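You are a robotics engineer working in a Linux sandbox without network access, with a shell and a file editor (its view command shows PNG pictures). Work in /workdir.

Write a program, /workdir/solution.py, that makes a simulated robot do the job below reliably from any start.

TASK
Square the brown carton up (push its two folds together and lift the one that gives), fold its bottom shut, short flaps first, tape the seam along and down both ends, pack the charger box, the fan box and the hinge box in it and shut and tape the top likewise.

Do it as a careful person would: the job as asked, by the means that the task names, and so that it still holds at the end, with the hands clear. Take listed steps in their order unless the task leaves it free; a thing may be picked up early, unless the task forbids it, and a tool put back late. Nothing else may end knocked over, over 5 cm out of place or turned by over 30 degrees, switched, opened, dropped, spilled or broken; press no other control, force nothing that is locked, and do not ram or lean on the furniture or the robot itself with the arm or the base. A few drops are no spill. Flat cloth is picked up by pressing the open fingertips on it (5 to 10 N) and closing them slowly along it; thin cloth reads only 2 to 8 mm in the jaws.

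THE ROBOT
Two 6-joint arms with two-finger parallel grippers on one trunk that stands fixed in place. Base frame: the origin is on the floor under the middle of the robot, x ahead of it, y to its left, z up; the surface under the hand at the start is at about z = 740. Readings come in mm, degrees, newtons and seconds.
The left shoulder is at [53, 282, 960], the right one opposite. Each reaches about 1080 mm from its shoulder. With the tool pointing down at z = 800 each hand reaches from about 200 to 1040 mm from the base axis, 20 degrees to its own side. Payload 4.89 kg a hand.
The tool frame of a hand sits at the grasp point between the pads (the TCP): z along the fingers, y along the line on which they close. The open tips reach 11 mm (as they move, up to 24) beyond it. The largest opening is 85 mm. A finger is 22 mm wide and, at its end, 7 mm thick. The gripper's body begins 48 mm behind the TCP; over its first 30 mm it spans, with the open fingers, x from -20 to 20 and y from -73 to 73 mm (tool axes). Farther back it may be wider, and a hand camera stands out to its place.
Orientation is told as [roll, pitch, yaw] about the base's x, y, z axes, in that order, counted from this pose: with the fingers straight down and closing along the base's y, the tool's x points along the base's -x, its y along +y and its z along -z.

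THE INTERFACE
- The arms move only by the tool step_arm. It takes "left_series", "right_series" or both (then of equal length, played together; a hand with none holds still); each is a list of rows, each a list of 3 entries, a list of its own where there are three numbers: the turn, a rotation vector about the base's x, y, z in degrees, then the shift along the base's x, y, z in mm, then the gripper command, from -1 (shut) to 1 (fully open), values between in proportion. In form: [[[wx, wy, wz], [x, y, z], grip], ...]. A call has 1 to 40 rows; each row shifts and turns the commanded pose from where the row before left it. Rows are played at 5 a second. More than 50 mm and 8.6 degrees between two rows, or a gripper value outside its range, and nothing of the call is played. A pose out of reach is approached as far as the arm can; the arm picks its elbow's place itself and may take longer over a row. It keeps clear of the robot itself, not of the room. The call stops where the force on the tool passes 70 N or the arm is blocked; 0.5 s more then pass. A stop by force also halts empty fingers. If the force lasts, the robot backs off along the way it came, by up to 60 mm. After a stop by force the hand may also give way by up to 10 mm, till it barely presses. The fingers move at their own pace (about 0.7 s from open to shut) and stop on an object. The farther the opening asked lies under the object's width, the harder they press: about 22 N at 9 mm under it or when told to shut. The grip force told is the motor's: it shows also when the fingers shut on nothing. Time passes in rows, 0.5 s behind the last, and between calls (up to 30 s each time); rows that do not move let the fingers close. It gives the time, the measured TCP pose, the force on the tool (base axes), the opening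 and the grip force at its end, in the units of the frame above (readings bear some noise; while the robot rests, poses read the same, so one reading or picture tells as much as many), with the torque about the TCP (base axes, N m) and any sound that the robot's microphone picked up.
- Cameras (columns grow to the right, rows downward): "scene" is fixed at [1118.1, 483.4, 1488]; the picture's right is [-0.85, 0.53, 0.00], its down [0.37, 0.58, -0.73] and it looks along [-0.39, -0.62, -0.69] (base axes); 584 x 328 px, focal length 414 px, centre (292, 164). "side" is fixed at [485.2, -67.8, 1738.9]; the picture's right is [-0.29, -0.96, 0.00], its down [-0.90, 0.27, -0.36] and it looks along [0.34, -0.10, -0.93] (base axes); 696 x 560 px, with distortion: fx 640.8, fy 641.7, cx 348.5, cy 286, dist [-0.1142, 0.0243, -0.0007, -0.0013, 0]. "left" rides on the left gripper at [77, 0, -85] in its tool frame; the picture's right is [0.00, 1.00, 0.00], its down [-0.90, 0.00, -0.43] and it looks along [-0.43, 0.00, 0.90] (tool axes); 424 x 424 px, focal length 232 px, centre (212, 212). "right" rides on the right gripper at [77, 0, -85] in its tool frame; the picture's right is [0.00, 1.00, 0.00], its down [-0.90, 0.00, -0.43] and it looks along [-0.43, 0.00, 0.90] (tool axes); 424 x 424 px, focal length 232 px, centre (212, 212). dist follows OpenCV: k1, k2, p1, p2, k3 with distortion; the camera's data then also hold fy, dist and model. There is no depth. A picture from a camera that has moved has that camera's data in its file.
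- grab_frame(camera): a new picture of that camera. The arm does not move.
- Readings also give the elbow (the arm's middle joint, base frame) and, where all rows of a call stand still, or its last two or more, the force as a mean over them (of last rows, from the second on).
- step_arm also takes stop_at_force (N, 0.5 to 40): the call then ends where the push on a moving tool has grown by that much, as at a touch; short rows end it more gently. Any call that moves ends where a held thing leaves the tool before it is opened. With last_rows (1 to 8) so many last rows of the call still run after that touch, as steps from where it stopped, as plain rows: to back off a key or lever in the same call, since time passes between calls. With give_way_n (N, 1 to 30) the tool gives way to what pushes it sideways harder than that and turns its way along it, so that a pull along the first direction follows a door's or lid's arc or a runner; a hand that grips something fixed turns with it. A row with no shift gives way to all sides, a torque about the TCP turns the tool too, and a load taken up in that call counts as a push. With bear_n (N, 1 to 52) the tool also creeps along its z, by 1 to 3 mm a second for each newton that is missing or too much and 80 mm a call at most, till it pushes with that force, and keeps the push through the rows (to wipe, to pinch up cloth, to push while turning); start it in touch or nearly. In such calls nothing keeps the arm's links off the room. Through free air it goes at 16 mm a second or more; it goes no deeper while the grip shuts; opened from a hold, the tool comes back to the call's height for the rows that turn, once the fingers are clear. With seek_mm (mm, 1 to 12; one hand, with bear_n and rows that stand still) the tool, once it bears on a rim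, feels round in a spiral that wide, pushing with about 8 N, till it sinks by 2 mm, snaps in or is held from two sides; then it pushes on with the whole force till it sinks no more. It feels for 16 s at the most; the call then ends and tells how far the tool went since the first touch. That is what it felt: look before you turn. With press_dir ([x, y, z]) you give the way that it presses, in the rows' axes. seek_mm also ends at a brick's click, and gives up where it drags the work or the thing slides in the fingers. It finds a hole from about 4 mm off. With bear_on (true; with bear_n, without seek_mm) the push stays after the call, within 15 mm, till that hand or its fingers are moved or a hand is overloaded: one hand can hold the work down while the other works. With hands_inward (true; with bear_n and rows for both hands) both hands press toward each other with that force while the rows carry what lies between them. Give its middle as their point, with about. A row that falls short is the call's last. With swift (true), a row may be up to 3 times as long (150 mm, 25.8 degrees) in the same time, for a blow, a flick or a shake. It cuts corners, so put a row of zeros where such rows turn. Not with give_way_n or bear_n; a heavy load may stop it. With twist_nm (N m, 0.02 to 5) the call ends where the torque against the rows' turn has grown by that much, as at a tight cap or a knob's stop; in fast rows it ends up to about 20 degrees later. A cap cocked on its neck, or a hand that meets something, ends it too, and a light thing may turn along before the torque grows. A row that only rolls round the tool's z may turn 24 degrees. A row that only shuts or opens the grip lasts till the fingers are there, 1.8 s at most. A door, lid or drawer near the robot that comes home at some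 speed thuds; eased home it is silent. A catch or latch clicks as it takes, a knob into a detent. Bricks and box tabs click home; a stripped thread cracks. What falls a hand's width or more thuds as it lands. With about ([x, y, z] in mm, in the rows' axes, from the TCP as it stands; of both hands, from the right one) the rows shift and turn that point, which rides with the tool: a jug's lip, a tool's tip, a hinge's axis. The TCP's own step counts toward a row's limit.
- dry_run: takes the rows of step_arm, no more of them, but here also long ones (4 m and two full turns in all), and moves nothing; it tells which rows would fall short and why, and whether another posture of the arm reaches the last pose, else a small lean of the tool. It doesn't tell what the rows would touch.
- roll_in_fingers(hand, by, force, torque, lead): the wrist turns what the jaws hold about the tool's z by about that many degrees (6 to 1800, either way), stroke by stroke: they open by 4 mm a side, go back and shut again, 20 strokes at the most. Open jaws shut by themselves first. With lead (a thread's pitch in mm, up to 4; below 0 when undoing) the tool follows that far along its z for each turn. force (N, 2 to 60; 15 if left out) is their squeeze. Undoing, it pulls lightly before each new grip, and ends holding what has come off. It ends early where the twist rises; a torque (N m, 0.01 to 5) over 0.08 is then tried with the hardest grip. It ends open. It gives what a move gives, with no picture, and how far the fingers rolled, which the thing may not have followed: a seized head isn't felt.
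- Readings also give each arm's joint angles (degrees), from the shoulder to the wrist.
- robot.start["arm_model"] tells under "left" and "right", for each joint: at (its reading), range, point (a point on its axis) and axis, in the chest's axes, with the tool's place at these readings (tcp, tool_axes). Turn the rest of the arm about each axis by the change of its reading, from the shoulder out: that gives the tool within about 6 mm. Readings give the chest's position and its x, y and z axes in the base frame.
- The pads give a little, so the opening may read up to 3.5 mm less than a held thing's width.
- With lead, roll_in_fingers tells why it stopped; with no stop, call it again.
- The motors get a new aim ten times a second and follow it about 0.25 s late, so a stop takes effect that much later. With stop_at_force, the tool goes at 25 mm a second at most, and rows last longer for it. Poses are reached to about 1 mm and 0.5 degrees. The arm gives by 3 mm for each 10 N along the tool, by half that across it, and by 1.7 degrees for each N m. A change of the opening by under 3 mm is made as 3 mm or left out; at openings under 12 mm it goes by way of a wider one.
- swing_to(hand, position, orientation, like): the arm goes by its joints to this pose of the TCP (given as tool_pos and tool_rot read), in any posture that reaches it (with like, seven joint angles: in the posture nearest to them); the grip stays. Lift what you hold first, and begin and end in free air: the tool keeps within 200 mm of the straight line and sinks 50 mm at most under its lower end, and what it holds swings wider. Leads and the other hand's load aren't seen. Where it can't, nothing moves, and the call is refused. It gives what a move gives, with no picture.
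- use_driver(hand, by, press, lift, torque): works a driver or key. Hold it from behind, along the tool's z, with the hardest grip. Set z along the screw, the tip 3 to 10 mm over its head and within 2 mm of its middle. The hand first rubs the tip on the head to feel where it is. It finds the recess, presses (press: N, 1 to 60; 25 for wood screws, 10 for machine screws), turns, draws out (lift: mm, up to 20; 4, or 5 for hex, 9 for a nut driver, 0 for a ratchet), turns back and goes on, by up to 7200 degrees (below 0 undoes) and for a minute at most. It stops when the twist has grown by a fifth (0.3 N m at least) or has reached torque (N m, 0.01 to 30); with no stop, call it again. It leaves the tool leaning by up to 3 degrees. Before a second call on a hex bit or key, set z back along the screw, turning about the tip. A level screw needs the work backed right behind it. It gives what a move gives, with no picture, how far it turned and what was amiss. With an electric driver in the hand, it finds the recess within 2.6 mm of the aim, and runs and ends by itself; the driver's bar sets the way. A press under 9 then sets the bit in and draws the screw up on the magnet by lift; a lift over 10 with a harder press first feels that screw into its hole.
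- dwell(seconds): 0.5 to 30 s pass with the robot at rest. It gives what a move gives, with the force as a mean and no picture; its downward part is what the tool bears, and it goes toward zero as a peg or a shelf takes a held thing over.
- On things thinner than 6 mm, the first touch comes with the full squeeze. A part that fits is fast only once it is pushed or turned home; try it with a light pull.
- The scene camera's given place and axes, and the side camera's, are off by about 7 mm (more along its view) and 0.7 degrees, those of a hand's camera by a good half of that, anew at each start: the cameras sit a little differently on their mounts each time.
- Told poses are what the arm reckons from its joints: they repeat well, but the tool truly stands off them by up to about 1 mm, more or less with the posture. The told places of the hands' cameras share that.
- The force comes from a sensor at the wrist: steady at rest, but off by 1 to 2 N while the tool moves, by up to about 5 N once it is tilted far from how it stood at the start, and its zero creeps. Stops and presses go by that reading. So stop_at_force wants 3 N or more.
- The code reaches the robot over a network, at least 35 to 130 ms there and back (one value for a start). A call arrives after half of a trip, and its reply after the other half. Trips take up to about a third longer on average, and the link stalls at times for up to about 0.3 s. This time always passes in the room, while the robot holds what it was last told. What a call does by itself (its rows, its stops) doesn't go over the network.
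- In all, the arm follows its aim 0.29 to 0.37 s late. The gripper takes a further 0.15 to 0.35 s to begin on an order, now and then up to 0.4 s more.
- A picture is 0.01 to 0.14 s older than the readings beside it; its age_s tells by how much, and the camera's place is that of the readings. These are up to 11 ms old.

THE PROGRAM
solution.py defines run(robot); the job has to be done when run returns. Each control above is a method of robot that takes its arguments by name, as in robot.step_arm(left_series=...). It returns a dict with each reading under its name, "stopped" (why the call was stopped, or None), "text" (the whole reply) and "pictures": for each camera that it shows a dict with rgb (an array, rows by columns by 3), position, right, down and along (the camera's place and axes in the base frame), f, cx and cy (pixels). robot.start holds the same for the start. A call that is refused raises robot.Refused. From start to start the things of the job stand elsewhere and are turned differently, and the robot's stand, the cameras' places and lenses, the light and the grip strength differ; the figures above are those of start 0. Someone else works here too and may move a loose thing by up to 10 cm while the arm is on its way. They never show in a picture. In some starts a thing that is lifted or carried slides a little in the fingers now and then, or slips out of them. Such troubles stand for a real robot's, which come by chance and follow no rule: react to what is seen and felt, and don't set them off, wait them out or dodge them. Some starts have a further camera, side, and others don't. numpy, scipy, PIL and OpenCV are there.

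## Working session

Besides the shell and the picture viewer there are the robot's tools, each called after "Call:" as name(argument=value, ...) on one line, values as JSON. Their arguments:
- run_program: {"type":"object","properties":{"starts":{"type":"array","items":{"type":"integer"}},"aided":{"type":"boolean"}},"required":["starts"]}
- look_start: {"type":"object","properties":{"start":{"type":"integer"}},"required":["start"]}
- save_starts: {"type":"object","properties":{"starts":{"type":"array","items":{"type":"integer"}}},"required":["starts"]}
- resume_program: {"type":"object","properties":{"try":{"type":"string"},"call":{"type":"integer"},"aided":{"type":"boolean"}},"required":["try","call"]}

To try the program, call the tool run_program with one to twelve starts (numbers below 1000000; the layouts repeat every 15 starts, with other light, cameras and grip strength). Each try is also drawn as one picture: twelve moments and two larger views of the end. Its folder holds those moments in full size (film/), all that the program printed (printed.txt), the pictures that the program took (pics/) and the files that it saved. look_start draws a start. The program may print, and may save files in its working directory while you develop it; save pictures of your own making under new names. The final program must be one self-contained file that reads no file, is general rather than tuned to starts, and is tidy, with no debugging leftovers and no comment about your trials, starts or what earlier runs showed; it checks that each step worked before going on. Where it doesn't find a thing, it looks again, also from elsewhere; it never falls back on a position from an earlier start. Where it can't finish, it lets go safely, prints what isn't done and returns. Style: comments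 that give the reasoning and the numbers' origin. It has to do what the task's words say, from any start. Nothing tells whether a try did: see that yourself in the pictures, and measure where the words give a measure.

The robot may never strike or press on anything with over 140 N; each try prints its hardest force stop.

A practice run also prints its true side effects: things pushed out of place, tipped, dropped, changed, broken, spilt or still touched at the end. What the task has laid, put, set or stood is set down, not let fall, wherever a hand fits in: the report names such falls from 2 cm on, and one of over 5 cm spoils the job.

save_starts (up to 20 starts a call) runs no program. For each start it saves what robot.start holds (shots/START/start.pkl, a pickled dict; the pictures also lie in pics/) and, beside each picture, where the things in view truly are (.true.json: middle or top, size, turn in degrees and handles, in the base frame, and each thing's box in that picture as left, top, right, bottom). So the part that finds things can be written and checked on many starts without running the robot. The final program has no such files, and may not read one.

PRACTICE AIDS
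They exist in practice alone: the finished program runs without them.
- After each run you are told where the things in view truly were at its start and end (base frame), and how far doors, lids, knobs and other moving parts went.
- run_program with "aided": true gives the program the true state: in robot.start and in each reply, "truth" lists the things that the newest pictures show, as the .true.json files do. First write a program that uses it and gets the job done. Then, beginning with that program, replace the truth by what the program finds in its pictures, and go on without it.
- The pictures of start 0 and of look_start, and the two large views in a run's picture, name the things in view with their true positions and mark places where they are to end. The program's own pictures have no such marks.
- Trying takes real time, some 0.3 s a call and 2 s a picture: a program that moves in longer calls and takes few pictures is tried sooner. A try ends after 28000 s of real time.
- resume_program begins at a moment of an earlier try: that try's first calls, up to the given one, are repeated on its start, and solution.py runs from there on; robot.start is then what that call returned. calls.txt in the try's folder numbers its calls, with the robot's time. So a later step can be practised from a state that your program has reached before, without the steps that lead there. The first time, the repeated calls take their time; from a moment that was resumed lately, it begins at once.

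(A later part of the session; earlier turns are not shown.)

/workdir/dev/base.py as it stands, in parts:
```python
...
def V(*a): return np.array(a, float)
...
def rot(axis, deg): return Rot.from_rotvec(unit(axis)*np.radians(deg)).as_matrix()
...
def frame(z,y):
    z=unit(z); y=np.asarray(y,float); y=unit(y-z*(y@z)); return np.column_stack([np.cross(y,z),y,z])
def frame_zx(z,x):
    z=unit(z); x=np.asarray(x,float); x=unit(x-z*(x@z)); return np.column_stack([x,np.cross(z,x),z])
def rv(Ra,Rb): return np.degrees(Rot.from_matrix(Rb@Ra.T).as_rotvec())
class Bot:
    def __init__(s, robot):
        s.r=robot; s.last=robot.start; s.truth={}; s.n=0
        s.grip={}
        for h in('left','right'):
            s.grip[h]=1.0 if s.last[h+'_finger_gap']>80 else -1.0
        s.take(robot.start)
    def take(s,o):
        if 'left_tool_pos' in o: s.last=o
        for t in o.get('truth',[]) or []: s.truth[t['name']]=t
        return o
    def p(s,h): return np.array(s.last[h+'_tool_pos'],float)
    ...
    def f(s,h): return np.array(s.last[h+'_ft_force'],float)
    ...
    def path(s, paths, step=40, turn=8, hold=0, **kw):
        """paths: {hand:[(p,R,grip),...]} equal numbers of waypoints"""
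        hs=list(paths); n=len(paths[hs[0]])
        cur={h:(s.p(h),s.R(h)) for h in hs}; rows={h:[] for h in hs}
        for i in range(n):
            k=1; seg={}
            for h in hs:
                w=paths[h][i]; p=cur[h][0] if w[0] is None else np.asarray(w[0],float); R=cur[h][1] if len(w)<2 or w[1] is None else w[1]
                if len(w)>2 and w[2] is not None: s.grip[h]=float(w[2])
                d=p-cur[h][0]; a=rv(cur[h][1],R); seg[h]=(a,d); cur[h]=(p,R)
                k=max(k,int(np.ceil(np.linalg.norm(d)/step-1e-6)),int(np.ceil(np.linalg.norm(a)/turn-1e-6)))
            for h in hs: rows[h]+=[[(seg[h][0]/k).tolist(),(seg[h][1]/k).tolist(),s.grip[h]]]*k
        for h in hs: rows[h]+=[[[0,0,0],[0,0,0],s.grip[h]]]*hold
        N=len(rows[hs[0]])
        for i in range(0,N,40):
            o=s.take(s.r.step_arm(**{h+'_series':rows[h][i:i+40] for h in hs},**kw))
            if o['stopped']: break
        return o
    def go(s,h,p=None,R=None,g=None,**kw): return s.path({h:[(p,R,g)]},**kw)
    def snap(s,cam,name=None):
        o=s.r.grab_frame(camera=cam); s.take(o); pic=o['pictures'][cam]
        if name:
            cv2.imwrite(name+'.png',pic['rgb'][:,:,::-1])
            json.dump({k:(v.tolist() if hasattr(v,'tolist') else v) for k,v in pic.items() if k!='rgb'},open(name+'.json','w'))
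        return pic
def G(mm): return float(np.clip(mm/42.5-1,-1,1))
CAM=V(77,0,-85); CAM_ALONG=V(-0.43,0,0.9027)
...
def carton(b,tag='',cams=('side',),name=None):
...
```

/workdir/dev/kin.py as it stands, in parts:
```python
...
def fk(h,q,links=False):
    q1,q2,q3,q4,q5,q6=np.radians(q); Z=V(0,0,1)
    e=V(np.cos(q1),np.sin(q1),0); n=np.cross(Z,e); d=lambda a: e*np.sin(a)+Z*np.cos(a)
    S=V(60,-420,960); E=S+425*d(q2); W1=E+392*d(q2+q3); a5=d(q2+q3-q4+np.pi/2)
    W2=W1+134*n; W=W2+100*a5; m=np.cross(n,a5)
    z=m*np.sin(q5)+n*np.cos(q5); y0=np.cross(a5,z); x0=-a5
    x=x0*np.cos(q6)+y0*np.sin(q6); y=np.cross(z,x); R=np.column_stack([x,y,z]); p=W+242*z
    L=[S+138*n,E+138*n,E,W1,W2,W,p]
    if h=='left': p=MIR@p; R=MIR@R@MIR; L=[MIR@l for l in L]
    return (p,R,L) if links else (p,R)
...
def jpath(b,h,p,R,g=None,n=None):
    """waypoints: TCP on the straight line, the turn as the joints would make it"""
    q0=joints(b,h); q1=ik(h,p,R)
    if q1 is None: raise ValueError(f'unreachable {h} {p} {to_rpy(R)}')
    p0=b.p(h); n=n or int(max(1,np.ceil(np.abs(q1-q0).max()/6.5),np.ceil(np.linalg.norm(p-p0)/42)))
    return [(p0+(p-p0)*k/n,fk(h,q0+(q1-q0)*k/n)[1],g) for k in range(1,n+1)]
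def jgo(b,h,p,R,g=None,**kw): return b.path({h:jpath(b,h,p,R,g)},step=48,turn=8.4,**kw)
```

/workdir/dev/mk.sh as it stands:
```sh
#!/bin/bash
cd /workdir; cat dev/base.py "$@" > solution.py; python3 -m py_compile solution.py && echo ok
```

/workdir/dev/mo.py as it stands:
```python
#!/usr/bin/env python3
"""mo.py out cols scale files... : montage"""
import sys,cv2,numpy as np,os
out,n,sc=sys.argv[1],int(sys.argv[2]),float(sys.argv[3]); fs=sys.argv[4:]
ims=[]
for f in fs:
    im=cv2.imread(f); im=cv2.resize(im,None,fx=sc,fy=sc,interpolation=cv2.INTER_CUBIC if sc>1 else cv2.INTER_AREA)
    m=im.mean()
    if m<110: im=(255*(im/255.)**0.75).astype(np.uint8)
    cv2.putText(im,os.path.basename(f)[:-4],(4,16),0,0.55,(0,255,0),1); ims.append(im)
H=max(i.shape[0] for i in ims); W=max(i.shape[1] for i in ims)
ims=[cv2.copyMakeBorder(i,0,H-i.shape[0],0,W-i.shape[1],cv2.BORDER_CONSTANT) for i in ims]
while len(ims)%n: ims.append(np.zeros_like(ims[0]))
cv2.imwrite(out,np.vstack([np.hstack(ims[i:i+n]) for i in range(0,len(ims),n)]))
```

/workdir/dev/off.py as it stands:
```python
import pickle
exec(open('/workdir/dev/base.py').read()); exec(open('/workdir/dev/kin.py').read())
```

Call:
resume_program(try="008_start0", call=21, aided=true)

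```text
start 0: the program ran to its end; ended at 82 s after 18 calls; force stops 0; side effects: tape gun is still touched; picture: runs/011_start0/film.png
truly, at the start (base frame, mm): brown carton middle [795.0, -165.0, 742.0], turned -90.0 degrees; charger box middle [682.0, 46.0, 758.0], turned 109.0 degrees; brown carton inside top [750.0, -165.0, 818.0], turned -90.0 degrees; fan box middle [1026.0, 4.0, 752.0], turned 82.0 degrees; hinge box middle [956.0, 53.0, 753.0], turned -87.0 degrees; brown carton back bottom flap middle [706.0, -315.0, 751.0], turned to 0.0 degrees (shut 90.0, open 0.0); brown carton back wall middle [795.0, -315.0, 751.0], turned to 178.0 degrees (shut 90.0, open 0.0); brown carton front bottom flap middle [706.0, -165.0, 742.0], turned to 0.0 degrees (shut 90.0, open 0.0); green plug middle [836.0, 160.0, 746.0], turned 1.0 degrees; brown carton left bottom flap middle [710.0, -130.0, 748.0], turned to 0.0 degrees (shut 90.0, open 0.0); white plug middle [866.0, 184.0, 746.0], turned 1.0 degrees; brown carton back top flap middle [884.0, -315.0, 751.0], turned to 0.0 degrees (shut 90.0, open 0.0); brown carton left wall middle [795.0, -130.0, 748.0], turned to 2.0 degrees (shut 90.0, open 0.0); red plug middle [894.0, 152.0, 747.0], turned 179.0 degrees; yellow plug middle [926.0, 184.0, 746.0], turned 1.0 degrees; brown carton front top flap middle [884.0, -165.0, 742.0], turned to 0.0 degrees (shut 90.0, open 0.0)
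truly, at the end (base frame, mm): brown carton middle [795.0, -165.0, 742.0], turned -90.0 degrees; charger box middle [682.0, 46.0, 758.0], turned 109.0 degrees; brown carton inside top [750.0, -165.0, 819.0], turned -90.0 degrees; fan box middle [1026.0, 4.0, 752.0], turned 82.0 degrees; hinge box middle [956.0, 53.0, 753.0], turned -87.0 degrees; red tape gun middle [674.0, -131.0, 928.0], turned -1.0 degrees; brown carton left wall middle [795.0, -130.0, 748.0], turned to 2.0 degrees (shut 90.0, open 0.0); brown carton left bottom flap middle [710.0, -130.0, 748.0], turned to 0.4 degrees (shut 90.0, open 0.0); brown carton left top flap middle [880.0, -130.0, 748.0], turned to 0.0 degrees (shut 90.0, open 0.0); brown carton front bottom flap middle [706.0, -165.0, 742.0], turned to -0.0 degrees (shut 90.0, open 0.0); brown carton front top flap middle [884.0, -165.0, 742.0], turned to 0.0 degrees (shut 90.0, open 0.0); green plug middle [836.0, 160.0, 746.0], turned 1.0 degrees; red plug middle [894.0, 152.0, 747.0], turned 179.0 degrees; white plug middle [866.0, 184.0, 746.0], turned 1.0 degrees; blue plug middle [956.0, 152.0, 747.0], turned 1.0 degrees; yellow plug middle [926.0, 184.0, 746.0], turned 1.0 degrees
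truly, parts that move: brown carton back bottom flap turns from 90 (shut) to 0 (open) degrees: 0 at the start, 0 to 0 on the way, 0 at the end; brown carton back wall turns from 90 (shut) to 0 (open) degrees: 178 at the start, 178 to 178 on the way, 178 at the end; brown carton front bottom flap turns from 90 (shut) to 0 (open) degrees: 0 at the start, 0 to 0 on the way, -0 at the end; brown carton left bottom flap turns from 90 (shut) to 0 (open) degrees: 0 at the start, 0 to 0.4 on the way, 0.4 at the end; brown carton back top flap turns from 90 (shut) to 0 (open) degrees: 0 at the start, 0 to 0 on the way, 0 at the end; brown carton left wall turns from 90 (shut) to 0 (open) degrees: 2 at the start, 2 to 2 on the way, 2 at the end; brown carton front top flap turns from 90 (shut) to 0 (open) degrees: 0 at the start, 0 to 0 on the way, 0 at the end; brown carton left top flap turns from 90 (shut) to 0 (open) degrees: 0 at the start, 0 to 0 on the way, 0 at the end
  <s> t=57.4 hd(tool)[-23.7  -0.1 -23.1] c(tool)[ 42.5 -17.6  43.1] yaw-2.0 tilt90 z[785.0, 1114.0] | p [871.4, -331.8, 1004.0] F [-3.6, 0.4, -3.5] M [-0.04, -0.2, -0.43] gap 22.0 21.7 
   mean air60 [-3.7, 1.5, -3.9] [-0.07, -0.11, -0.48] L [0.4, -1.8, -3.2]
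   mean press [-5.2, 0.7, 4.1] [-0.13, -0.46, -0.51] L [0.5, -2.2, -2.8]
   mean drawn [-3.1, 1.0, 4.9] [-0.11, -0.88, -0.43] L [0.1, -1.9, -2.6]
  <60> t=74.2 hd(tool)[-22.4  -0.3 -23. ] c(tool)[ 43.1 -18.   43.3] yaw0.0 tilt90 z[746.0, 1073.0] | p [678.6, -130.8, 951.5] F [-3.1, 1.0, 4.9] M [-0.11, -0.88, -0.43] gap 22.0 21.8 
   mean drawn [-2.9, 1.7, 6.7] [-0.22, -1.01, -0.46] L [0.3, -2.2, -2.9]
  <60> t=78.7 hd(tool)[-23.6  -0.1 -23.3] c(tool)[ 43.2 -18.   42.7] yaw-1.0 tilt89 z[745.0, 1072.0] | p [629.5, -130.4, 949.9] F [-2.9, 1.7, 6.7] M [-0.22, -1.01, -0.46] gap 22.0 22.0 
   mean up [-4.0, 0.9, -3.7] [-0.04, -0.12, -0.5] L [0.1, -2.1, -2.7]
```

```bash
cd /workdir; r=$(ls -d runs/* | tail -1); dev/mo.py tmp/a.png 3 0.9 $r/c*_left.png $r/d.png
```

```text
(no output)
```

View /workdir/tmp/a.png

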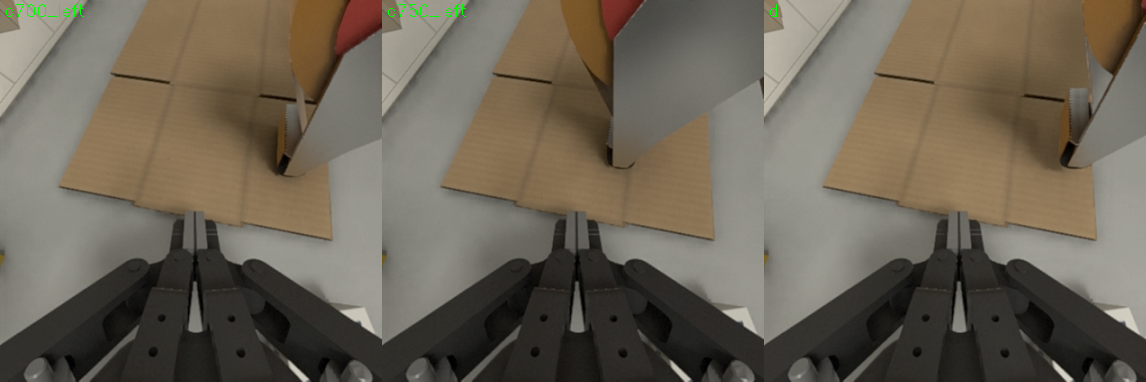

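```bash
cd /workdir
python3 - <<'EOF'
s=open('/workdir/dev/base.py').read()
s=s.replace("""        s.take(robot.start)
""","""        s.take(robot.start); s.cmd={}; s.sync()
    def sync(s,hs=('left','right')):
        for h in hs: s.cmd[h]=(s.p(h),s.R(h))
    def c(s,h): return s.cmd[h][0].copy()
    def cR(s,h): return s.cmd[h][1].copy()
""")
s=s.replace("cur={h:(s.p(h),s.R(h)) for h in hs}","cur={h:s.cmd[h] for h in hs}")
s=s.replace("""            if o['stopped']: break
        return o""","""            if o['stopped']: break
        s.cmd.update(cur)
        if o['stopped']: s.sync()
        elif 'bear_n' in kw or 'give_way_n' in kw: s.sync(hs)
        else:
            for h in hs:
                if np.linalg.norm(s.p(h)-s.c(h))>15 or np.linalg.norm(rv(s.R(h),s.cR(h)))>8:
                    print('  !! short',h,s.c(h)-s.p(h),rv(s.R(h),s.cR(h)),[l for l in o['text'].split('\\n') if 'row' in l]); s.sync([h])
        return o""")
s+='''
Z=V(0,0,1)
def tiplen(g): return float(np.interp(g,[0,20,40,60,75,85],[23.8,23.6,22.3,19,15,11]))
def at(pt,R,loc): return np.asarray(pt,float)-R@np.asarray(loc,float)
'''
open('/workdir/dev/base.py','w').write(s)
EOF
sed -i 's/p0=b.p(h); n=n or/p0=b.c(h); n=n or/' dev/kin.py
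cat > dev/e7.py <<'EOF'
def cs(a): return np.cos(np.radians(a)),np.sin(np.radians(a))
def run(robot):
    b=Bot(robot); T=b.truth['brown carton']
    s=rot(Z,T['yaw'])@V(1,0,0); a=np.cross(Z,s); O=V(*T['centre'][:2],740)-110*s
    RL=frame_zx(a*0.38-Z,-s); LL=V(-11,0,23.8)
    def RRt(t): c,n=cs(t); return frame(-s*n-Z*c,-s)
    LR=V(0,-42.6,11)
    RR=RRt(25)
    pl=at(O-8*s,RL,LL); pr=at(O+385*s,RR,LR)
    wl=jpath(b,'left',pl+Z*60,RL,-1,n=16); wr=jpath(b,'right',pr+Z*60,RR,1,n=16)
    b.path({'left':wl,'right':wr},step=48,turn=8.4)
    b.path({'left':[(pl+Z*10,)],'right':[(pr+Z*10,)]})
    b.go('left',pl-Z*10,step=2,stop_at_force=4); print('ltouch',b.p('left')-pl)
    b.go('right',pr-Z*10,step=2,stop_at_force=4); print('rtouch',b.p('right')-pr); b.go('right',b.c('right')+Z*1)
    b.go('right',b.c('right')-s*45,step=3,stop_at_force=8); carton(b,'push')
    tipL=b.p('left')+RL@LL; tip=b.p('right')+RR@LR; print('tips',(tipL-O)@s,(tip-O)@s,tip[2])
    H=O+s*((tipL-O)@s+220)+Z*3
    def pose(al,d,t,pre=0):
        c,n=cs(al); R=RRt(t); C=H+(150-pre)*(c*s+n*Z)+3.3*(n*s-c*Z)
        return at(C+d*R[:,2],R,LR),R
    def posew(al,r,t):
        c,n=cs(al); R=RRt(t); return at(H+r*(c*s+n*Z)+3.3*(n*s-c*Z),R,LR),R
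    for seg in ([(3,1,25,2),(6,1,26,2),(10,1,27,2)],[(15,1,29,2),(20,1,30,2),(25,1,31,1),(30,1,32,1)],[(35,2,33,0),(40,3,34,0),(45,8,35,0),(50,18,35,0),(55,28,35,0)]):
        b.path({'right':[pose(*x) for x in seg]},step=6); carton(b,seg[-1][0])
    b.path({'right':[posew(x,122,35) for x in (60,65,70)]},step=8); carton(b,70,cams=('scene',),name='a')
    b.path({'right':[posew(x,122,35) for x in (60,55)]+[pose(x,28,35) for x in (45,35,25)]},step=10); carton(b,25)
    b.go('left',b.c('left')+Z*130-s*20)
    R=frame_zx(a-Z,Z); f=O+s*90-a*112+Z*3.3; L=V(-11,0,23.8)
    b.go('left',at(f+Z*130-a*50,R,L)); jgo(b,'left',at(f+Z*130-a*50,R,L),R) ; b.go('left',at(f+Z*8-a*30,R,L),R); b.go('left',at(f+Z*8,R,L),R); carton(b,'in',cams=('left',),name='b')
    b.go('left',at(f-Z*10,R,L),R,step=2,stop_at_force=5); b.go('left',b.c('left')-Z*3); carton(b,'held')
    b.path({'right':[pose(x,28,35) for x in (35,45)]},step=10)
    lo=55
    for top in (90,115,140):
        b.path({'right':[posew(x,122,35) for x in range(lo,top+1,5)]},step=12,hold=3); carton(b,top,cams=('scene',),name=f'c{top}'); print(b.last.get('right_mean force'))
        lo=max(top-55,55)
        b.path({'right':[posew(x,122,35) for x in range(top,lo-1,-5)]},step=12,hold=3); carton(b,f'back{lo}'); print(b.last.get('right_mean force'))
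EOF
dev/mk.sh dev/kin.py dev/e7.py
```

```text
ok
```

Call:
run_program(starts=[0], aided=true)

```text
start 0: the program ran to its end; ended at 63 s after 39 calls; force stops 1, the hardest at 76 N; side effects: none; picture: runs/012_start0/film.png
truly, at the start (base frame, mm): brown carton middle [795.0, -165.0, 742.0], turned -90.0 degrees; charger box middle [682.0, 46.0, 758.0], turned 109.0 degrees; brown carton inside top [750.0, -165.0, 818.0], turned -90.0 degrees; fan box middle [1026.0, 4.0, 752.0], turned 82.0 degrees; hinge box middle [956.0, 53.0, 753.0], turned -87.0 degrees; brown carton back bottom flap middle [706.0, -315.0, 751.0], turned to 0.0 degrees (shut 90.0, open 0.0); brown carton back wall middle [795.0, -315.0, 751.0], turned to 178.0 degrees (shut 90.0, open 0.0); brown carton front bottom flap middle [706.0, -165.0, 742.0], turned to 0.0 degrees (shut 90.0, open 0.0); green plug middle [836.0, 160.0, 746.0], turned 1.0 degrees; brown carton left bottom flap middle [710.0, -130.0, 748.0], turned to 0.0 degrees (shut 90.0, open 0.0); white plug middle [866.0, 184.0, 746.0], turned 1.0 degrees; brown carton back top flap middle [884.0, -315.0, 751.0], turned to 0.0 degrees (shut 90.0, open 0.0); brown carton left wall middle [795.0, -130.0, 748.0], turned to 2.0 degrees (shut 90.0, open 0.0); red plug middle [894.0, 152.0, 747.0], turned 179.0 degrees; yellow plug middle [926.0, 184.0, 746.0], turned 1.0 degrees; brown carton front top flap middle [884.0, -165.0, 742.0], turned to 0.0 degrees (shut 90.0, open 0.0)
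truly, at the end (base frame, mm): brown carton middle [829.0, -118.0, 742.0], turned -93.0 degrees; charger box middle [682.0, 47.0, 758.0], turned 108.0 degrees; brown carton inside top [784.0, -116.0, 818.0], turned -93.0 degrees; fan box middle [1026.0, 4.0, 752.0], turned 82.0 degrees; hinge box middle [956.0, 53.0, 753.0], turned -87.0 degrees; brown carton front bottom flap middle [740.0, -114.0, 742.0], turned to 0.9 degrees (shut 90.0, open 0.0); brown carton left bottom flap middle [746.0, -79.0, 749.0], turned to -0.5 degrees (shut 90.0, open 0.0); brown carton back bottom flap middle [733.0, -264.0, 751.0], turned to 0.1 degrees (shut 90.0, open 0.0); brown carton back wall middle [822.0, -268.0, 751.0], turned to 178.0 degrees (shut 90.0, open 0.0); brown carton left wall middle [831.0, -83.0, 748.0], turned to 2.0 degrees (shut 90.0, open 0.0); brown carton back top flap middle [910.0, -272.0, 751.0], turned to -0.4 degrees (shut 90.0, open 0.0); brown carton front top flap middle [918.0, -123.0, 743.0], turned to 1.2 degrees (shut 90.0, open 0.0); brown carton left top flap middle [915.0, -87.0, 749.0], turned to -0.9 degrees (shut 90.0, open 0.0); carton leaflet middle [1119.0, -270.0, 873.0], turned -90.0 degrees; green plug middle [836.0, 160.0, 746.0], turned 1.0 degrees; red tape gun middle [809.0, -573.0, 769.0], turned 5.0 degrees
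truly, parts that move: brown carton back bottom flap turns from 90 (shut) to 0 (open) degrees: 0 at the start, 0 to 0.1 on the way, 0.1 at the end; brown carton back wall turns from 90 (shut) to 0 (open) degrees: 178 at the start, 178 to 178 on the way, 178 at the end; brown carton front bottom flap turns from 90 (shut) to 0 (open) degrees: 0 at the start, -0.2 to 0.9 on the way, 0.9 at the end; brown carton left bottom flap turns from 90 (shut) to 0 (open) degrees: 0 at the start, -0.5 to 0.2 on the way, -0.5 at the end; brown carton back top flap turns from 90 (shut) to 0 (open) degrees: 0 at the start, -0.4 to 0 on the way, -0.4 at the end; brown carton left wall turns from 90 (shut) to 0 (open) degrees: 2 at the start, 2 to 2 on the way, 2 at the end; brown carton front top flap turns from 90 (shut) to 0 (open) degrees: 0 at the start, 0 to 1.2 on the way, 1.2 at the end; brown carton left top flap turns from 90 (shut) to 0 (open) degrees: 0 at the start, -0.9 to 0.1 on the way, -0.9 at the end
2] stopped in row 13 (right hand): the force on the tool changed by as much as was asked; the commanded pose now lies on the row's line, as far along as the tool got
tips -12.100000000000001 355.1599108486136 742.427076392443
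  <10> t=15.0 c[795.0, -152.0, 748.0] yaw-90.0 tilt3 kbf=0 ktf=0 kw=178 fbf=-0 ftf=-0 lbf=0 ltf=0 lw=2  | FL [0.5, 2.6, 0.9] FR [-2.8, -1.4, 0.4] 
  <30> t=18.1 c[795.0, -150.0, 766.0] yaw-90.0 tilt13 kbf=0 ktf=0 kw=178 fbf=-0 ftf=-0 lbf=0 ltf=0 lw=2  | FL [1.1, 2.1, 0.7] FR [-2.8, -1.1, 0.1] 
  <55> t=21.9 c[796.0, -136.0, 783.0] yaw-90.0 tilt22 kbf=0 ktf=0 kw=178 fbf=-0 ftf=-0 lbf=0 ltf=0 lw=2  | FL [-0.8, 23.5, 1.5] FR [-3.0, -29.3, 12.6] 
  !! short right [ -2.6  23.7 -14.8] [2.5 0.3 0.1] []
  <70> t=23.8 c[797.0, -128.0, 790.0] yaw-90.0 tilt26 kbf=0 ktf=0 kw=178 fbf=-0 ftf=-0 lbf=0 ltf=0 lw=2  | FL [-0.5, 38.0, 2.8] FR [-2.9, -52.8, 25.5] 
  <25> t=25.1 c[798.0, -125.0, 787.0] yaw-90.0 tilt24 kbf=0 ktf=0 kw=178 fbf=-0 ftf=-0 lbf=0 ltf=0 lw=2  | FL [-0.6, 5.5, 2.4] FR [-2.9, -1.8, 1.7] stopped in row 4 (right hand): the force on the tool passed its limit at 76 N (the readings are from after the stop); the commanded pose is now the measured one
  <in> t=34.5 c[800.0, -110.0, 783.0] yaw-90.0 tilt22 kbf=0 ktf=0 kw=178 fbf=-0 ftf=0 lbf=0 ltf=0 lw=2  | FL [0.3, 0.5, -0.5] FR [-2.9, -0.2, -0.1] 
  <held> t=37.8 c[800.0, -110.0, 783.0] yaw-90.0 tilt22 kbf=0 ktf=0 kw=178 fbf=-0 ftf=0 lbf=0 ltf=0 lw=2  | FL [0.1, 2.5, 5.5] FR [-3.0, -0.1, -0.1] 
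  <90> t=43.8 c[829.0, -118.0, 742.0] yaw-93.0 tilt0 kbf=0 ktf=-0 kw=178 fbf=1 ftf=1 lbf=-0 ltf=-1 lw=2  | FL [0.4, 2.2, 5.4] FR [-3.6, 0.8, 0.7] 
[-3.36, 0.9, 0.54]
  <back55> t=46.7 c[829.0, -118.0, 742.0] yaw-93.0 tilt0 kbf=0 ktf=-0 kw=178 fbf=1 ftf=1 lbf=-0 ltf=-1 lw=2  | FL [0.4, 2.5, 5.7] FR [-2.8, 1.8, 0.7] 
[-2.79, 1.77, 0.63]
  <115> t=50.7 c[829.0, -118.0, 742.0] yaw-93.0 tilt0 kbf=0 ktf=-0 kw=178 fbf=1 ftf=1 lbf=-0 ltf=-1 lw=2  | FL [0.2, 2.5, 5.7] FR [-2.9, 0.7, 0.9] 
[-2.82, 0.98, 0.8]
  <back60> t=54.4 c[829.0, -118.0, 742.0] yaw-93.0 tilt0 kbf=0 ktf=-0 kw=178 fbf=1 ftf=1 lbf=-0 ltf=-1 lw=2  | FL [0.2, 2.6, 5.6] FR [-3.5, 1.5, 0.5] 
[-3.26, 1.35, 0.59]
  <140> t=59.2 c[829.0, -118.0, 742.0] yaw-93.0 tilt0 kbf=0 ktf=-0 kw=178 fbf=1 ftf=1 lbf=-0 ltf=-1 lw=2  | FL [0.2, 2.1, 5.6] FR [-2.8, 0.6, 0.9] 
[-2.83, 0.83, 0.78]
  <back85> t=62.9 c[829.0, -118.0, 742.0] yaw-93.0 tilt0 kbf=0 ktf=-0 kw=178 fbf=1 ftf=1 lbf=-0 ltf=-1 lw=2  | FL [0.5, 2.7, 5.3] FR [-3.0, 0.8, 0.7] 
[-3.05, 0.73, 0.7]
```

```bash
cd /workdir
cat >> dev/base.py <<'EOF'
def cs(a): return np.cos(np.radians(a)),np.sin(np.radians(a))
def both(b,pl,RL,gl,pr,RR,gr):
    n=max(len(jpath(b,'left',pl,RL)),len(jpath(b,'right',pr,RR)))
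    return b.path({'left':jpath(b,'left',pl,RL,gl,n=n),'right':jpath(b,'right',pr,RR,gr,n=n)},step=48,turn=8.4)
EOF
cat > dev/e7.py <<'EOF'
def run(robot):
    b=Bot(robot); T=b.truth['brown carton']
    s=rot(Z,T['yaw'])@V(1,0,0); a=np.cross(Z,s); O=V(*T['centre'][:2],740)-110*s
    RL=frame_zx(a*0.3-Z,-s); RR=frame_zx(a*0.3-Z,s); L=V(-11,0,23.8)
    pl=at(O-8*s,RL,L); pr=at(O+385*s,RR,L)
    both(b,pl+Z*60,RL,-1,pr+Z*60,RR,-1)
    b.path({'left':[(pl+Z*10,)],'right':[(pr+Z*10,)]})
    b.go('left',pl-Z*10,step=2,stop_at_force=4); print('ltouch',b.p('left')-pl)
    b.go('right',pr-Z*10,step=2,stop_at_force=4); print('rtouch',b.p('right')-pr); b.go('right',b.c('right')+Z*1.5)
    b.go('right',b.c('right')-s*45,step=3,stop_at_force=8); b.last['stopped']=None; carton(b,'push')
    tipL=b.p('left')+RL@L; tip=b.p('right')+RR@L; print('tips',(tipL-O)@s,(tip-O)@s,tip[2])
    for i in range(9):
        b.go('right',b.c('right')-s*3+Z*1.5,step=2); carton(b,i); print('      ',(b.p('left')+RL@L-O)@s,(b.p('right')+RR@L-O)@s)
        if b.truth.get('brown carton left wall',{}).get('now',0)>8 or abs(b.f('right')[1])>45: break
EOF
dev/mk.sh dev/kin.py dev/e7.py
```

```text
ok
```

Call:
run_program(starts=[0], aided=true)

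```text
start 0: the program ran to its end; ended at 23 s after 25 calls; force stops 0; side effects: carton is still touched; carton right is still touched; carton back is still touched; carton left is still touched; picture: runs/013_start0/film.png
truly, at the start (base frame, mm): brown carton middle [795.0, -165.0, 742.0], turned -90.0 degrees; charger box middle [682.0, 46.0, 758.0], turned 109.0 degrees; brown carton inside top [750.0, -165.0, 818.0], turned -90.0 degrees; fan box middle [1026.0, 4.0, 752.0], turned 82.0 degrees; hinge box middle [956.0, 53.0, 753.0], turned -87.0 degrees; brown carton back bottom flap middle [706.0, -315.0, 751.0], turned to 0.0 degrees (shut 90.0, open 0.0); brown carton back wall middle [795.0, -315.0, 751.0], turned to 178.0 degrees (shut 90.0, open 0.0); brown carton front bottom flap middle [706.0, -165.0, 742.0], turned to 0.0 degrees (shut 90.0, open 0.0); green plug middle [836.0, 160.0, 746.0], turned 1.0 degrees; brown carton left bottom flap middle [710.0, -130.0, 748.0], turned to 0.0 degrees (shut 90.0, open 0.0); white plug middle [866.0, 184.0, 746.0], turned 1.0 degrees; brown carton back top flap middle [884.0, -315.0, 751.0], turned to 0.0 degrees (shut 90.0, open 0.0); brown carton left wall middle [795.0, -130.0, 748.0], turned to 2.0 degrees (shut 90.0, open 0.0); red plug middle [894.0, 152.0, 747.0], turned 179.0 degrees; yellow plug middle [926.0, 184.0, 746.0], turned 1.0 degrees; brown carton front top flap middle [884.0, -165.0, 742.0], turned to 0.0 degrees (shut 90.0, open 0.0)
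truly, at the end (base frame, mm): brown carton middle [798.0, -141.0, 742.0], turned -90.0 degrees; charger box middle [682.0, 46.0, 758.0], turned 109.0 degrees; brown carton inside top [753.0, -140.0, 818.0], turned -90.0 degrees; fan box middle [1026.0, 4.0, 752.0], turned 82.0 degrees; hinge box middle [956.0, 53.0, 753.0], turned -87.0 degrees; brown carton left wall middle [798.0, -105.0, 756.0], turned to 8.2 degrees (shut 90.0, open 0.0); brown carton right wall middle [796.0, -325.0, 752.0], turned to 8.2 degrees (shut 90.0, open 0.0); brown carton left bottom flap middle [713.0, -104.0, 756.0], turned to -0.0 degrees (shut 90.0, open 0.0); brown carton right bottom flap middle [711.0, -324.0, 752.0], turned to -0.0 degrees (shut 90.0, open 0.0); brown carton back wall middle [796.0, -289.0, 767.0], turned to 171.8 degrees (shut 90.0, open 0.0); brown carton left top flap middle [883.0, -105.0, 756.0], turned to -0.0 degrees (shut 90.0, open 0.0); brown carton right top flap middle [881.0, -326.0, 752.0], turned to -0.0 degrees (shut 90.0, open 0.0); brown carton back bottom flap middle [707.0, -288.0, 767.0], turned to -0.0 degrees (shut 90.0, open 0.0); brown carton front bottom flap middle [709.0, -140.0, 742.0], turned to 0.0 degrees (shut 90.0, open 0.0); brown carton back top flap middle [885.0, -290.0, 767.0], turned to -0.0 degrees (shut 90.0, open 0.0); brown carton front top flap middle [886.0, -141.0, 742.0], turned to 0.0 degrees (shut 90.0, open 0.0)
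truly, parts that move: brown carton back bottom flap turns from 90 (shut) to 0 (open) degrees: 0 at the start, 0 to 0 on the way, -0 at the end; brown carton back wall turns from 90 (shut) to 0 (open) degrees: 178 at the start, 171.8 to 178 on the way, 171.8 at the end; brown carton front bottom flap turns from 90 (shut) to 0 (open) degrees: 0 at the start, 0 to 0 on the way, 0 at the end; brown carton left bottom flap turns from 90 (shut) to 0 (open) degrees: 0 at the start, 0 to 0 on the way, -0 at the end; brown carton back top flap turns from 90 (shut) to 0 (open) degrees: 0 at the start, 0 to 0 on the way, -0 at the end; brown carton left wall turns from 90 (shut) to 0 (open) degrees: 2 at the start, 2 to 8.2 on the way, 8.2 at the end; brown carton front top flap turns from 90 (shut) to 0 (open) degrees: 0 at the start, 0 to 0 on the way, 0 at the end; brown carton left top flap turns from 90 (shut) to 0 (open) degrees: 0 at the start, 0 to 0 on the way, -0 at the end
ltouch [0.6 1.  0.4]
rtouch [0.  0.  1.2]
  <push> t=12.8 c[796.0, -153.0, 742.0] yaw-90.0 tilt0 kbf=0 ktf=0 kw=178 fbf=0 ftf=0 lbf=0 ltf=0 lw=2  | FL [0.7, 0.7, 0.8] FR [-0.7, -1.2, 0.7] 
tips -11.899999999999999 357.0 742.3037344117366
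  <0> t=13.9 c[796.0, -152.0, 742.0] yaw-90.0 tilt0 kbf=0 ktf=0 kw=178 fbf=0 ftf=0 lbf=0 ltf=0 lw=2  | FL [0.5, 2.5, 0.7] FR [-0.9, -4.4, 0.1] 
       -12.600000000000001 355.9
  <1> t=15.0 c[796.0, -150.0, 743.0] yaw-90.0 tilt0 kbf=0 ktf=0 kw=178 fbf=0 ftf=0 lbf=0 ltf=0 lw=2  | FL [0.9, 6.4, 1.1] FR [-0.4, -7.9, 0.3] 
       -13.899999999999999 354.5
  <2> t=16.2 c[796.0, -148.0, 743.0] yaw-90.0 tilt1 kbf=0 ktf=0 kw=178 fbf=0 ftf=0 lbf=0 ltf=0 lw=2  | FL [0.6, 9.8, 0.9] FR [-0.8, -11.9, 0.6] 
       -15.700000000000003 352.7
  <3> t=17.3 c[797.0, -147.0, 744.0] yaw-90.0 tilt1 kbf=0 ktf=0 kw=178 fbf=0 ftf=0 lbf=0 ltf=0 lw=2  | FL [0.9, 13.3, 1.1] FR [-0.6, -15.2, 0.9] 
       -16.800000000000004 351.1
  <4> t=18.4 c[797.0, -146.0, 744.0] yaw-90.0 tilt1 kbf=0 ktf=0 kw=178 fbf=0 ftf=0 lbf=0 ltf=0 lw=2  | FL [0.7, 17.0, 2.0] FR [-0.4, -20.1, 0.9] 
       -18.200000000000003 349.6
  <5> t=19.6 c[797.0, -144.0, 745.0] yaw-90.0 tilt1 kbf=0 ktf=0 kw=178 fbf=0 ftf=0 lbf=0 ltf=0 lw=2  | FL [-0.2, 20.2, 2.8] FR [-0.7, -22.9, 0.9] 
       -19.5 348.1
  <6> t=20.7 c[797.0, -143.0, 745.0] yaw-90.0 tilt2 kbf=0 ktf=0 kw=178 fbf=0 ftf=0 lbf=0 ltf=0 lw=2  | FL [0.1, 24.4, 2.9] FR [-0.9, -26.6, 1.0] 
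       -21.1 346.0
  <7> t=21.9 c[797.0, -142.0, 742.0] yaw-90.0 tilt0 kbf=-0 ktf=-0 kw=173 fbf=0 ftf=0 lbf=-0 ltf=-0 lw=7  | FL [0.2, 27.0, 3.2] FR [-0.9, -30.0, 2.5] 
       -21.800000000000004 344.4
  <8> t=23.0 c[798.0, -141.0, 742.0] yaw-90.0 tilt0 kbf=-0 ktf=-0 kw=172 fbf=0 ftf=0 lbf=-0 ltf=-0 lw=8  | FL [0.4, 29.6, 3.9] FR [-1.7, -32.6, 2.9] 
       -23.0 343.1
```

```bash
cd /workdir && ls dev runs && cat dev/base.py
```

```text
dev:
base.py
e1.py
e2.py
e3.py
e4.py
e5.py
e6.py
e7.py
gunlib.py
kin.py
kin_num.py
mk.sh
mo.py
off.py

runs:
002_start2
003_start0
004_start0
005_start0
006_start0
007_start0
008_start0
009_start0
010_start0
011_start0
012_start0
013_start0
import numpy as np, cv2, json, time, os
from scipy.spatial.transform import Rotation as Rot
np.set_printoptions(precision=1, suppress=True, linewidth=200)
R0 = np.diag([-1.0, 1.0, -1.0])
def V(*a): return np.array(a, float)
def unit(v):
    v=np.asarray(v,float); return v/np.linalg.norm(v)
def rot(axis, deg): return Rot.from_rotvec(unit(axis)*np.radians(deg)).as_matrix()
def rpy(r,p,y): return Rot.from_euler('xyz',[r,p,y],degrees=True).as_matrix()@R0
def to_rpy(R): return Rot.from_matrix(R@R0.T).as_euler('xyz',degrees=True)
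def frame(z,y):
    z=unit(z); y=np.asarray(y,float); y=unit(y-z*(y@z)); return np.column_stack([np.cross(y,z),y,z])
def frame_zx(z,x):
    z=unit(z); x=np.asarray(x,float); x=unit(x-z*(x@z)); return np.column_stack([x,np.cross(z,x),z])
def rv(Ra,Rb): return np.degrees(Rot.from_matrix(Rb@Ra.T).as_rotvec())
class Bot:
    def __init__(s, robot):
        s.r=robot; s.last=robot.start; s.truth={}; s.n=0
        s.grip={}
        for h in('left','right'):
            s.grip[h]=1.0 if s.last[h+'_finger_gap']>80 else -1.0
        s.take(robot.start); s.cmd={}; s.sync()
    def sync(s,hs=('left','right')):
        for h in hs: s.cmd[h]=(s.p(h),s.R(h))
    def c(s,h): return s.cmd[h][0].copy()
    def cR(s,h): return s.cmd[h][1].copy()
    def take(s,o):
        if 'left_tool_pos' in o: s.last=o
        for t in o.get('truth',[]) or []: s.truth[t['name']]=t
        return o
    def p(s,h): return np.array(s.last[h+'_tool_pos'],float)
    def R(s,h): return rpy(*s.last[h+'_tool_rot'])
    def f(s,h): return np.array(s.last[h+'_ft_force'],float)
    def gap(s,h): return s.last[h+'_finger_gap']
    def say(s,tag=''):
        o=s.last
        print(f"[{tag}] t={o['t']} stop={o.get('stopped')}", *[f"| {h[0]} {o[h+'_tool_pos']} {o[h+'_tool_rot']} F{o[h+'_ft_force']} g{o[h+'_finger_gap']}" for h in('left','right')])
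    def path(s, paths, step=40, turn=8, hold=0, **kw):
        """paths: {hand:[(p,R,grip),...]} equal numbers of waypoints"""
        hs=list(paths); n=len(paths[hs[0]])
        cur={h:s.cmd[h] for h in hs}; rows={h:[] for h in hs}
        for i in range(n):
            k=1; seg={}
            for h in hs:
                w=paths[h][i]; p=cur[h][0] if w[0] is None else np.asarray(w[0],float); R=cur[h][1] if len(w)<2 or w[1] is None else w[1]
                if len(w)>2 and w[2] is not None: s.grip[h]=float(w[2])
                d=p-cur[h][0]; a=rv(cur[h][1],R); seg[h]=(a,d); cur[h]=(p,R)
                k=max(k,int(np.ceil(np.linalg.norm(d)/step-1e-6)),int(np.ceil(np.linalg.norm(a)/turn-1e-6)))
            for h in hs: rows[h]+=[[(seg[h][0]/k).tolist(),(seg[h][1]/k).tolist(),s.grip[h]]]*k
        for h in hs: rows[h]+=[[[0,0,0],[0,0,0],s.grip[h]]]*hold
        N=len(rows[hs[0]])
        for i in range(0,N,40):
            o=s.take(s.r.step_arm(**{h+'_series':rows[h][i:i+40] for h in hs},**kw))
            if o['stopped']: break
        s.cmd.update(cur)
        if o['stopped']: s.sync()
        elif 'bear_n' in kw or 'give_way_n' in kw: s.sync(hs)
        else:
            for h in hs:
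                if np.linalg.norm(s.p(h)-s.c(h))>15 or np.linalg.norm(rv(s.R(h),s.cR(h)))>8:
                    print('  !! short',h,s.c(h)-s.p(h),rv(s.R(h),s.cR(h)),[l for l in o['text'].split('\n') if 'row' in l]); s.sync([h])
        return o
    def go(s,h,p=None,R=None,g=None,**kw): return s.path({h:[(p,R,g)]},**kw)
    def snap(s,cam,name=None):
        o=s.r.grab_frame(camera=cam); s.take(o); pic=o['pictures'][cam]
        if name:
            cv2.imwrite(name+'.png',pic['rgb'][:,:,::-1])
            json.dump({k:(v.tolist() if hasattr(v,'tolist') else v) for k,v in pic.items() if k!='rgb'},open(name+'.json','w'))
        return pic
def G(mm): return float(np.clip(mm/42.5-1,-1,1))
CAM=V(77,0,-85); CAM_ALONG=V(-0.43,0,0.9027)
def look_pose(target,along,dist,up_hint):
    """tool pose with the camera looking along `along` at target; tool x roughly up_hint"""
    C=frame_zx(along,up_hint); T=frame_zx(CAM_ALONG,V(1,0,0)); R=C@T.T
    return np.asarray(target,float)-unit(along)*dist-R@CAM, R
def carton(b,tag='',cams=('side',),name=None):
    b.truth={}
    for c in cams: b.snap(c,None if name is None else name+'_'+c)
    s=''
    T=b.truth.get('brown carton')
    if T: s+=f"c{T['centre']} yaw{T['yaw']} tilt{T['tilt']} "
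    for n,t in sorted(b.truth.items()):
        if n.startswith('brown carton ') and 'now' in t: s+=''.join(w[0] if w not in('back',) else 'k' for w in n.split()[2:])+f"={t['now']:.0f} "
    print(f"  <{tag}> t={b.last['t']}",s,'| FL',b.last['left_ft_force'],'FR',b.last['right_ft_force'],b.last.get('stopped') or '')
def gun(b,tag='',cams=('right',),name=None):
    b.truth.pop('red tape gun',None)
    for c in cams: b.snap(c,None if name is None else name+'_'+c)
    T=b.truth.get('red tape gun'); s=''
    if T:
        R=b.R('right'); p=b.p('right'); hd=V(*T['handles'][0]); c=V(*T['centre'])
        s=f"hd(tool){R.T@(hd-p)} c(tool){R.T@(c-p)} yaw{T['yaw']} tilt{T['tilt']} z{T['foot_top_z']}"
    o=b.last
    print(f"  <{tag}> t={o['t']}",s,'| p',o['right_tool_pos'],'F',o['right_ft_force'],'M',o['right_torque'],'gap',o['right_finger_gap'],o['right_grasp_force'],o.get('stopped') or '', *[l for l in o['text'].split('\n') if 'sound' in l or 'hear' in l])

Z=V(0,0,1)
def tiplen(g): return float(np.interp(g,[0,20,40,60,75,85],[23.8,23.6,22.3,19,15,11]))
def at(pt,R,loc): return np.asarray(pt,float)-R@np.asarray(loc,float)
def cs(a): return np.cos(np.radians(a)),np.sin(np.radians(a))
def both(b,pl,RL,gl,pr,RR,gr):
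    n=max(len(jpath(b,'left',pl,RL)),len(jpath(b,'right',pr,RR)))
    return b.path({'left':jpath(b,'left',pl,RL,gl,n=n),'right':jpath(b,'right',pr,RR,gr,n=n)},step=48,turn=8.4)
```

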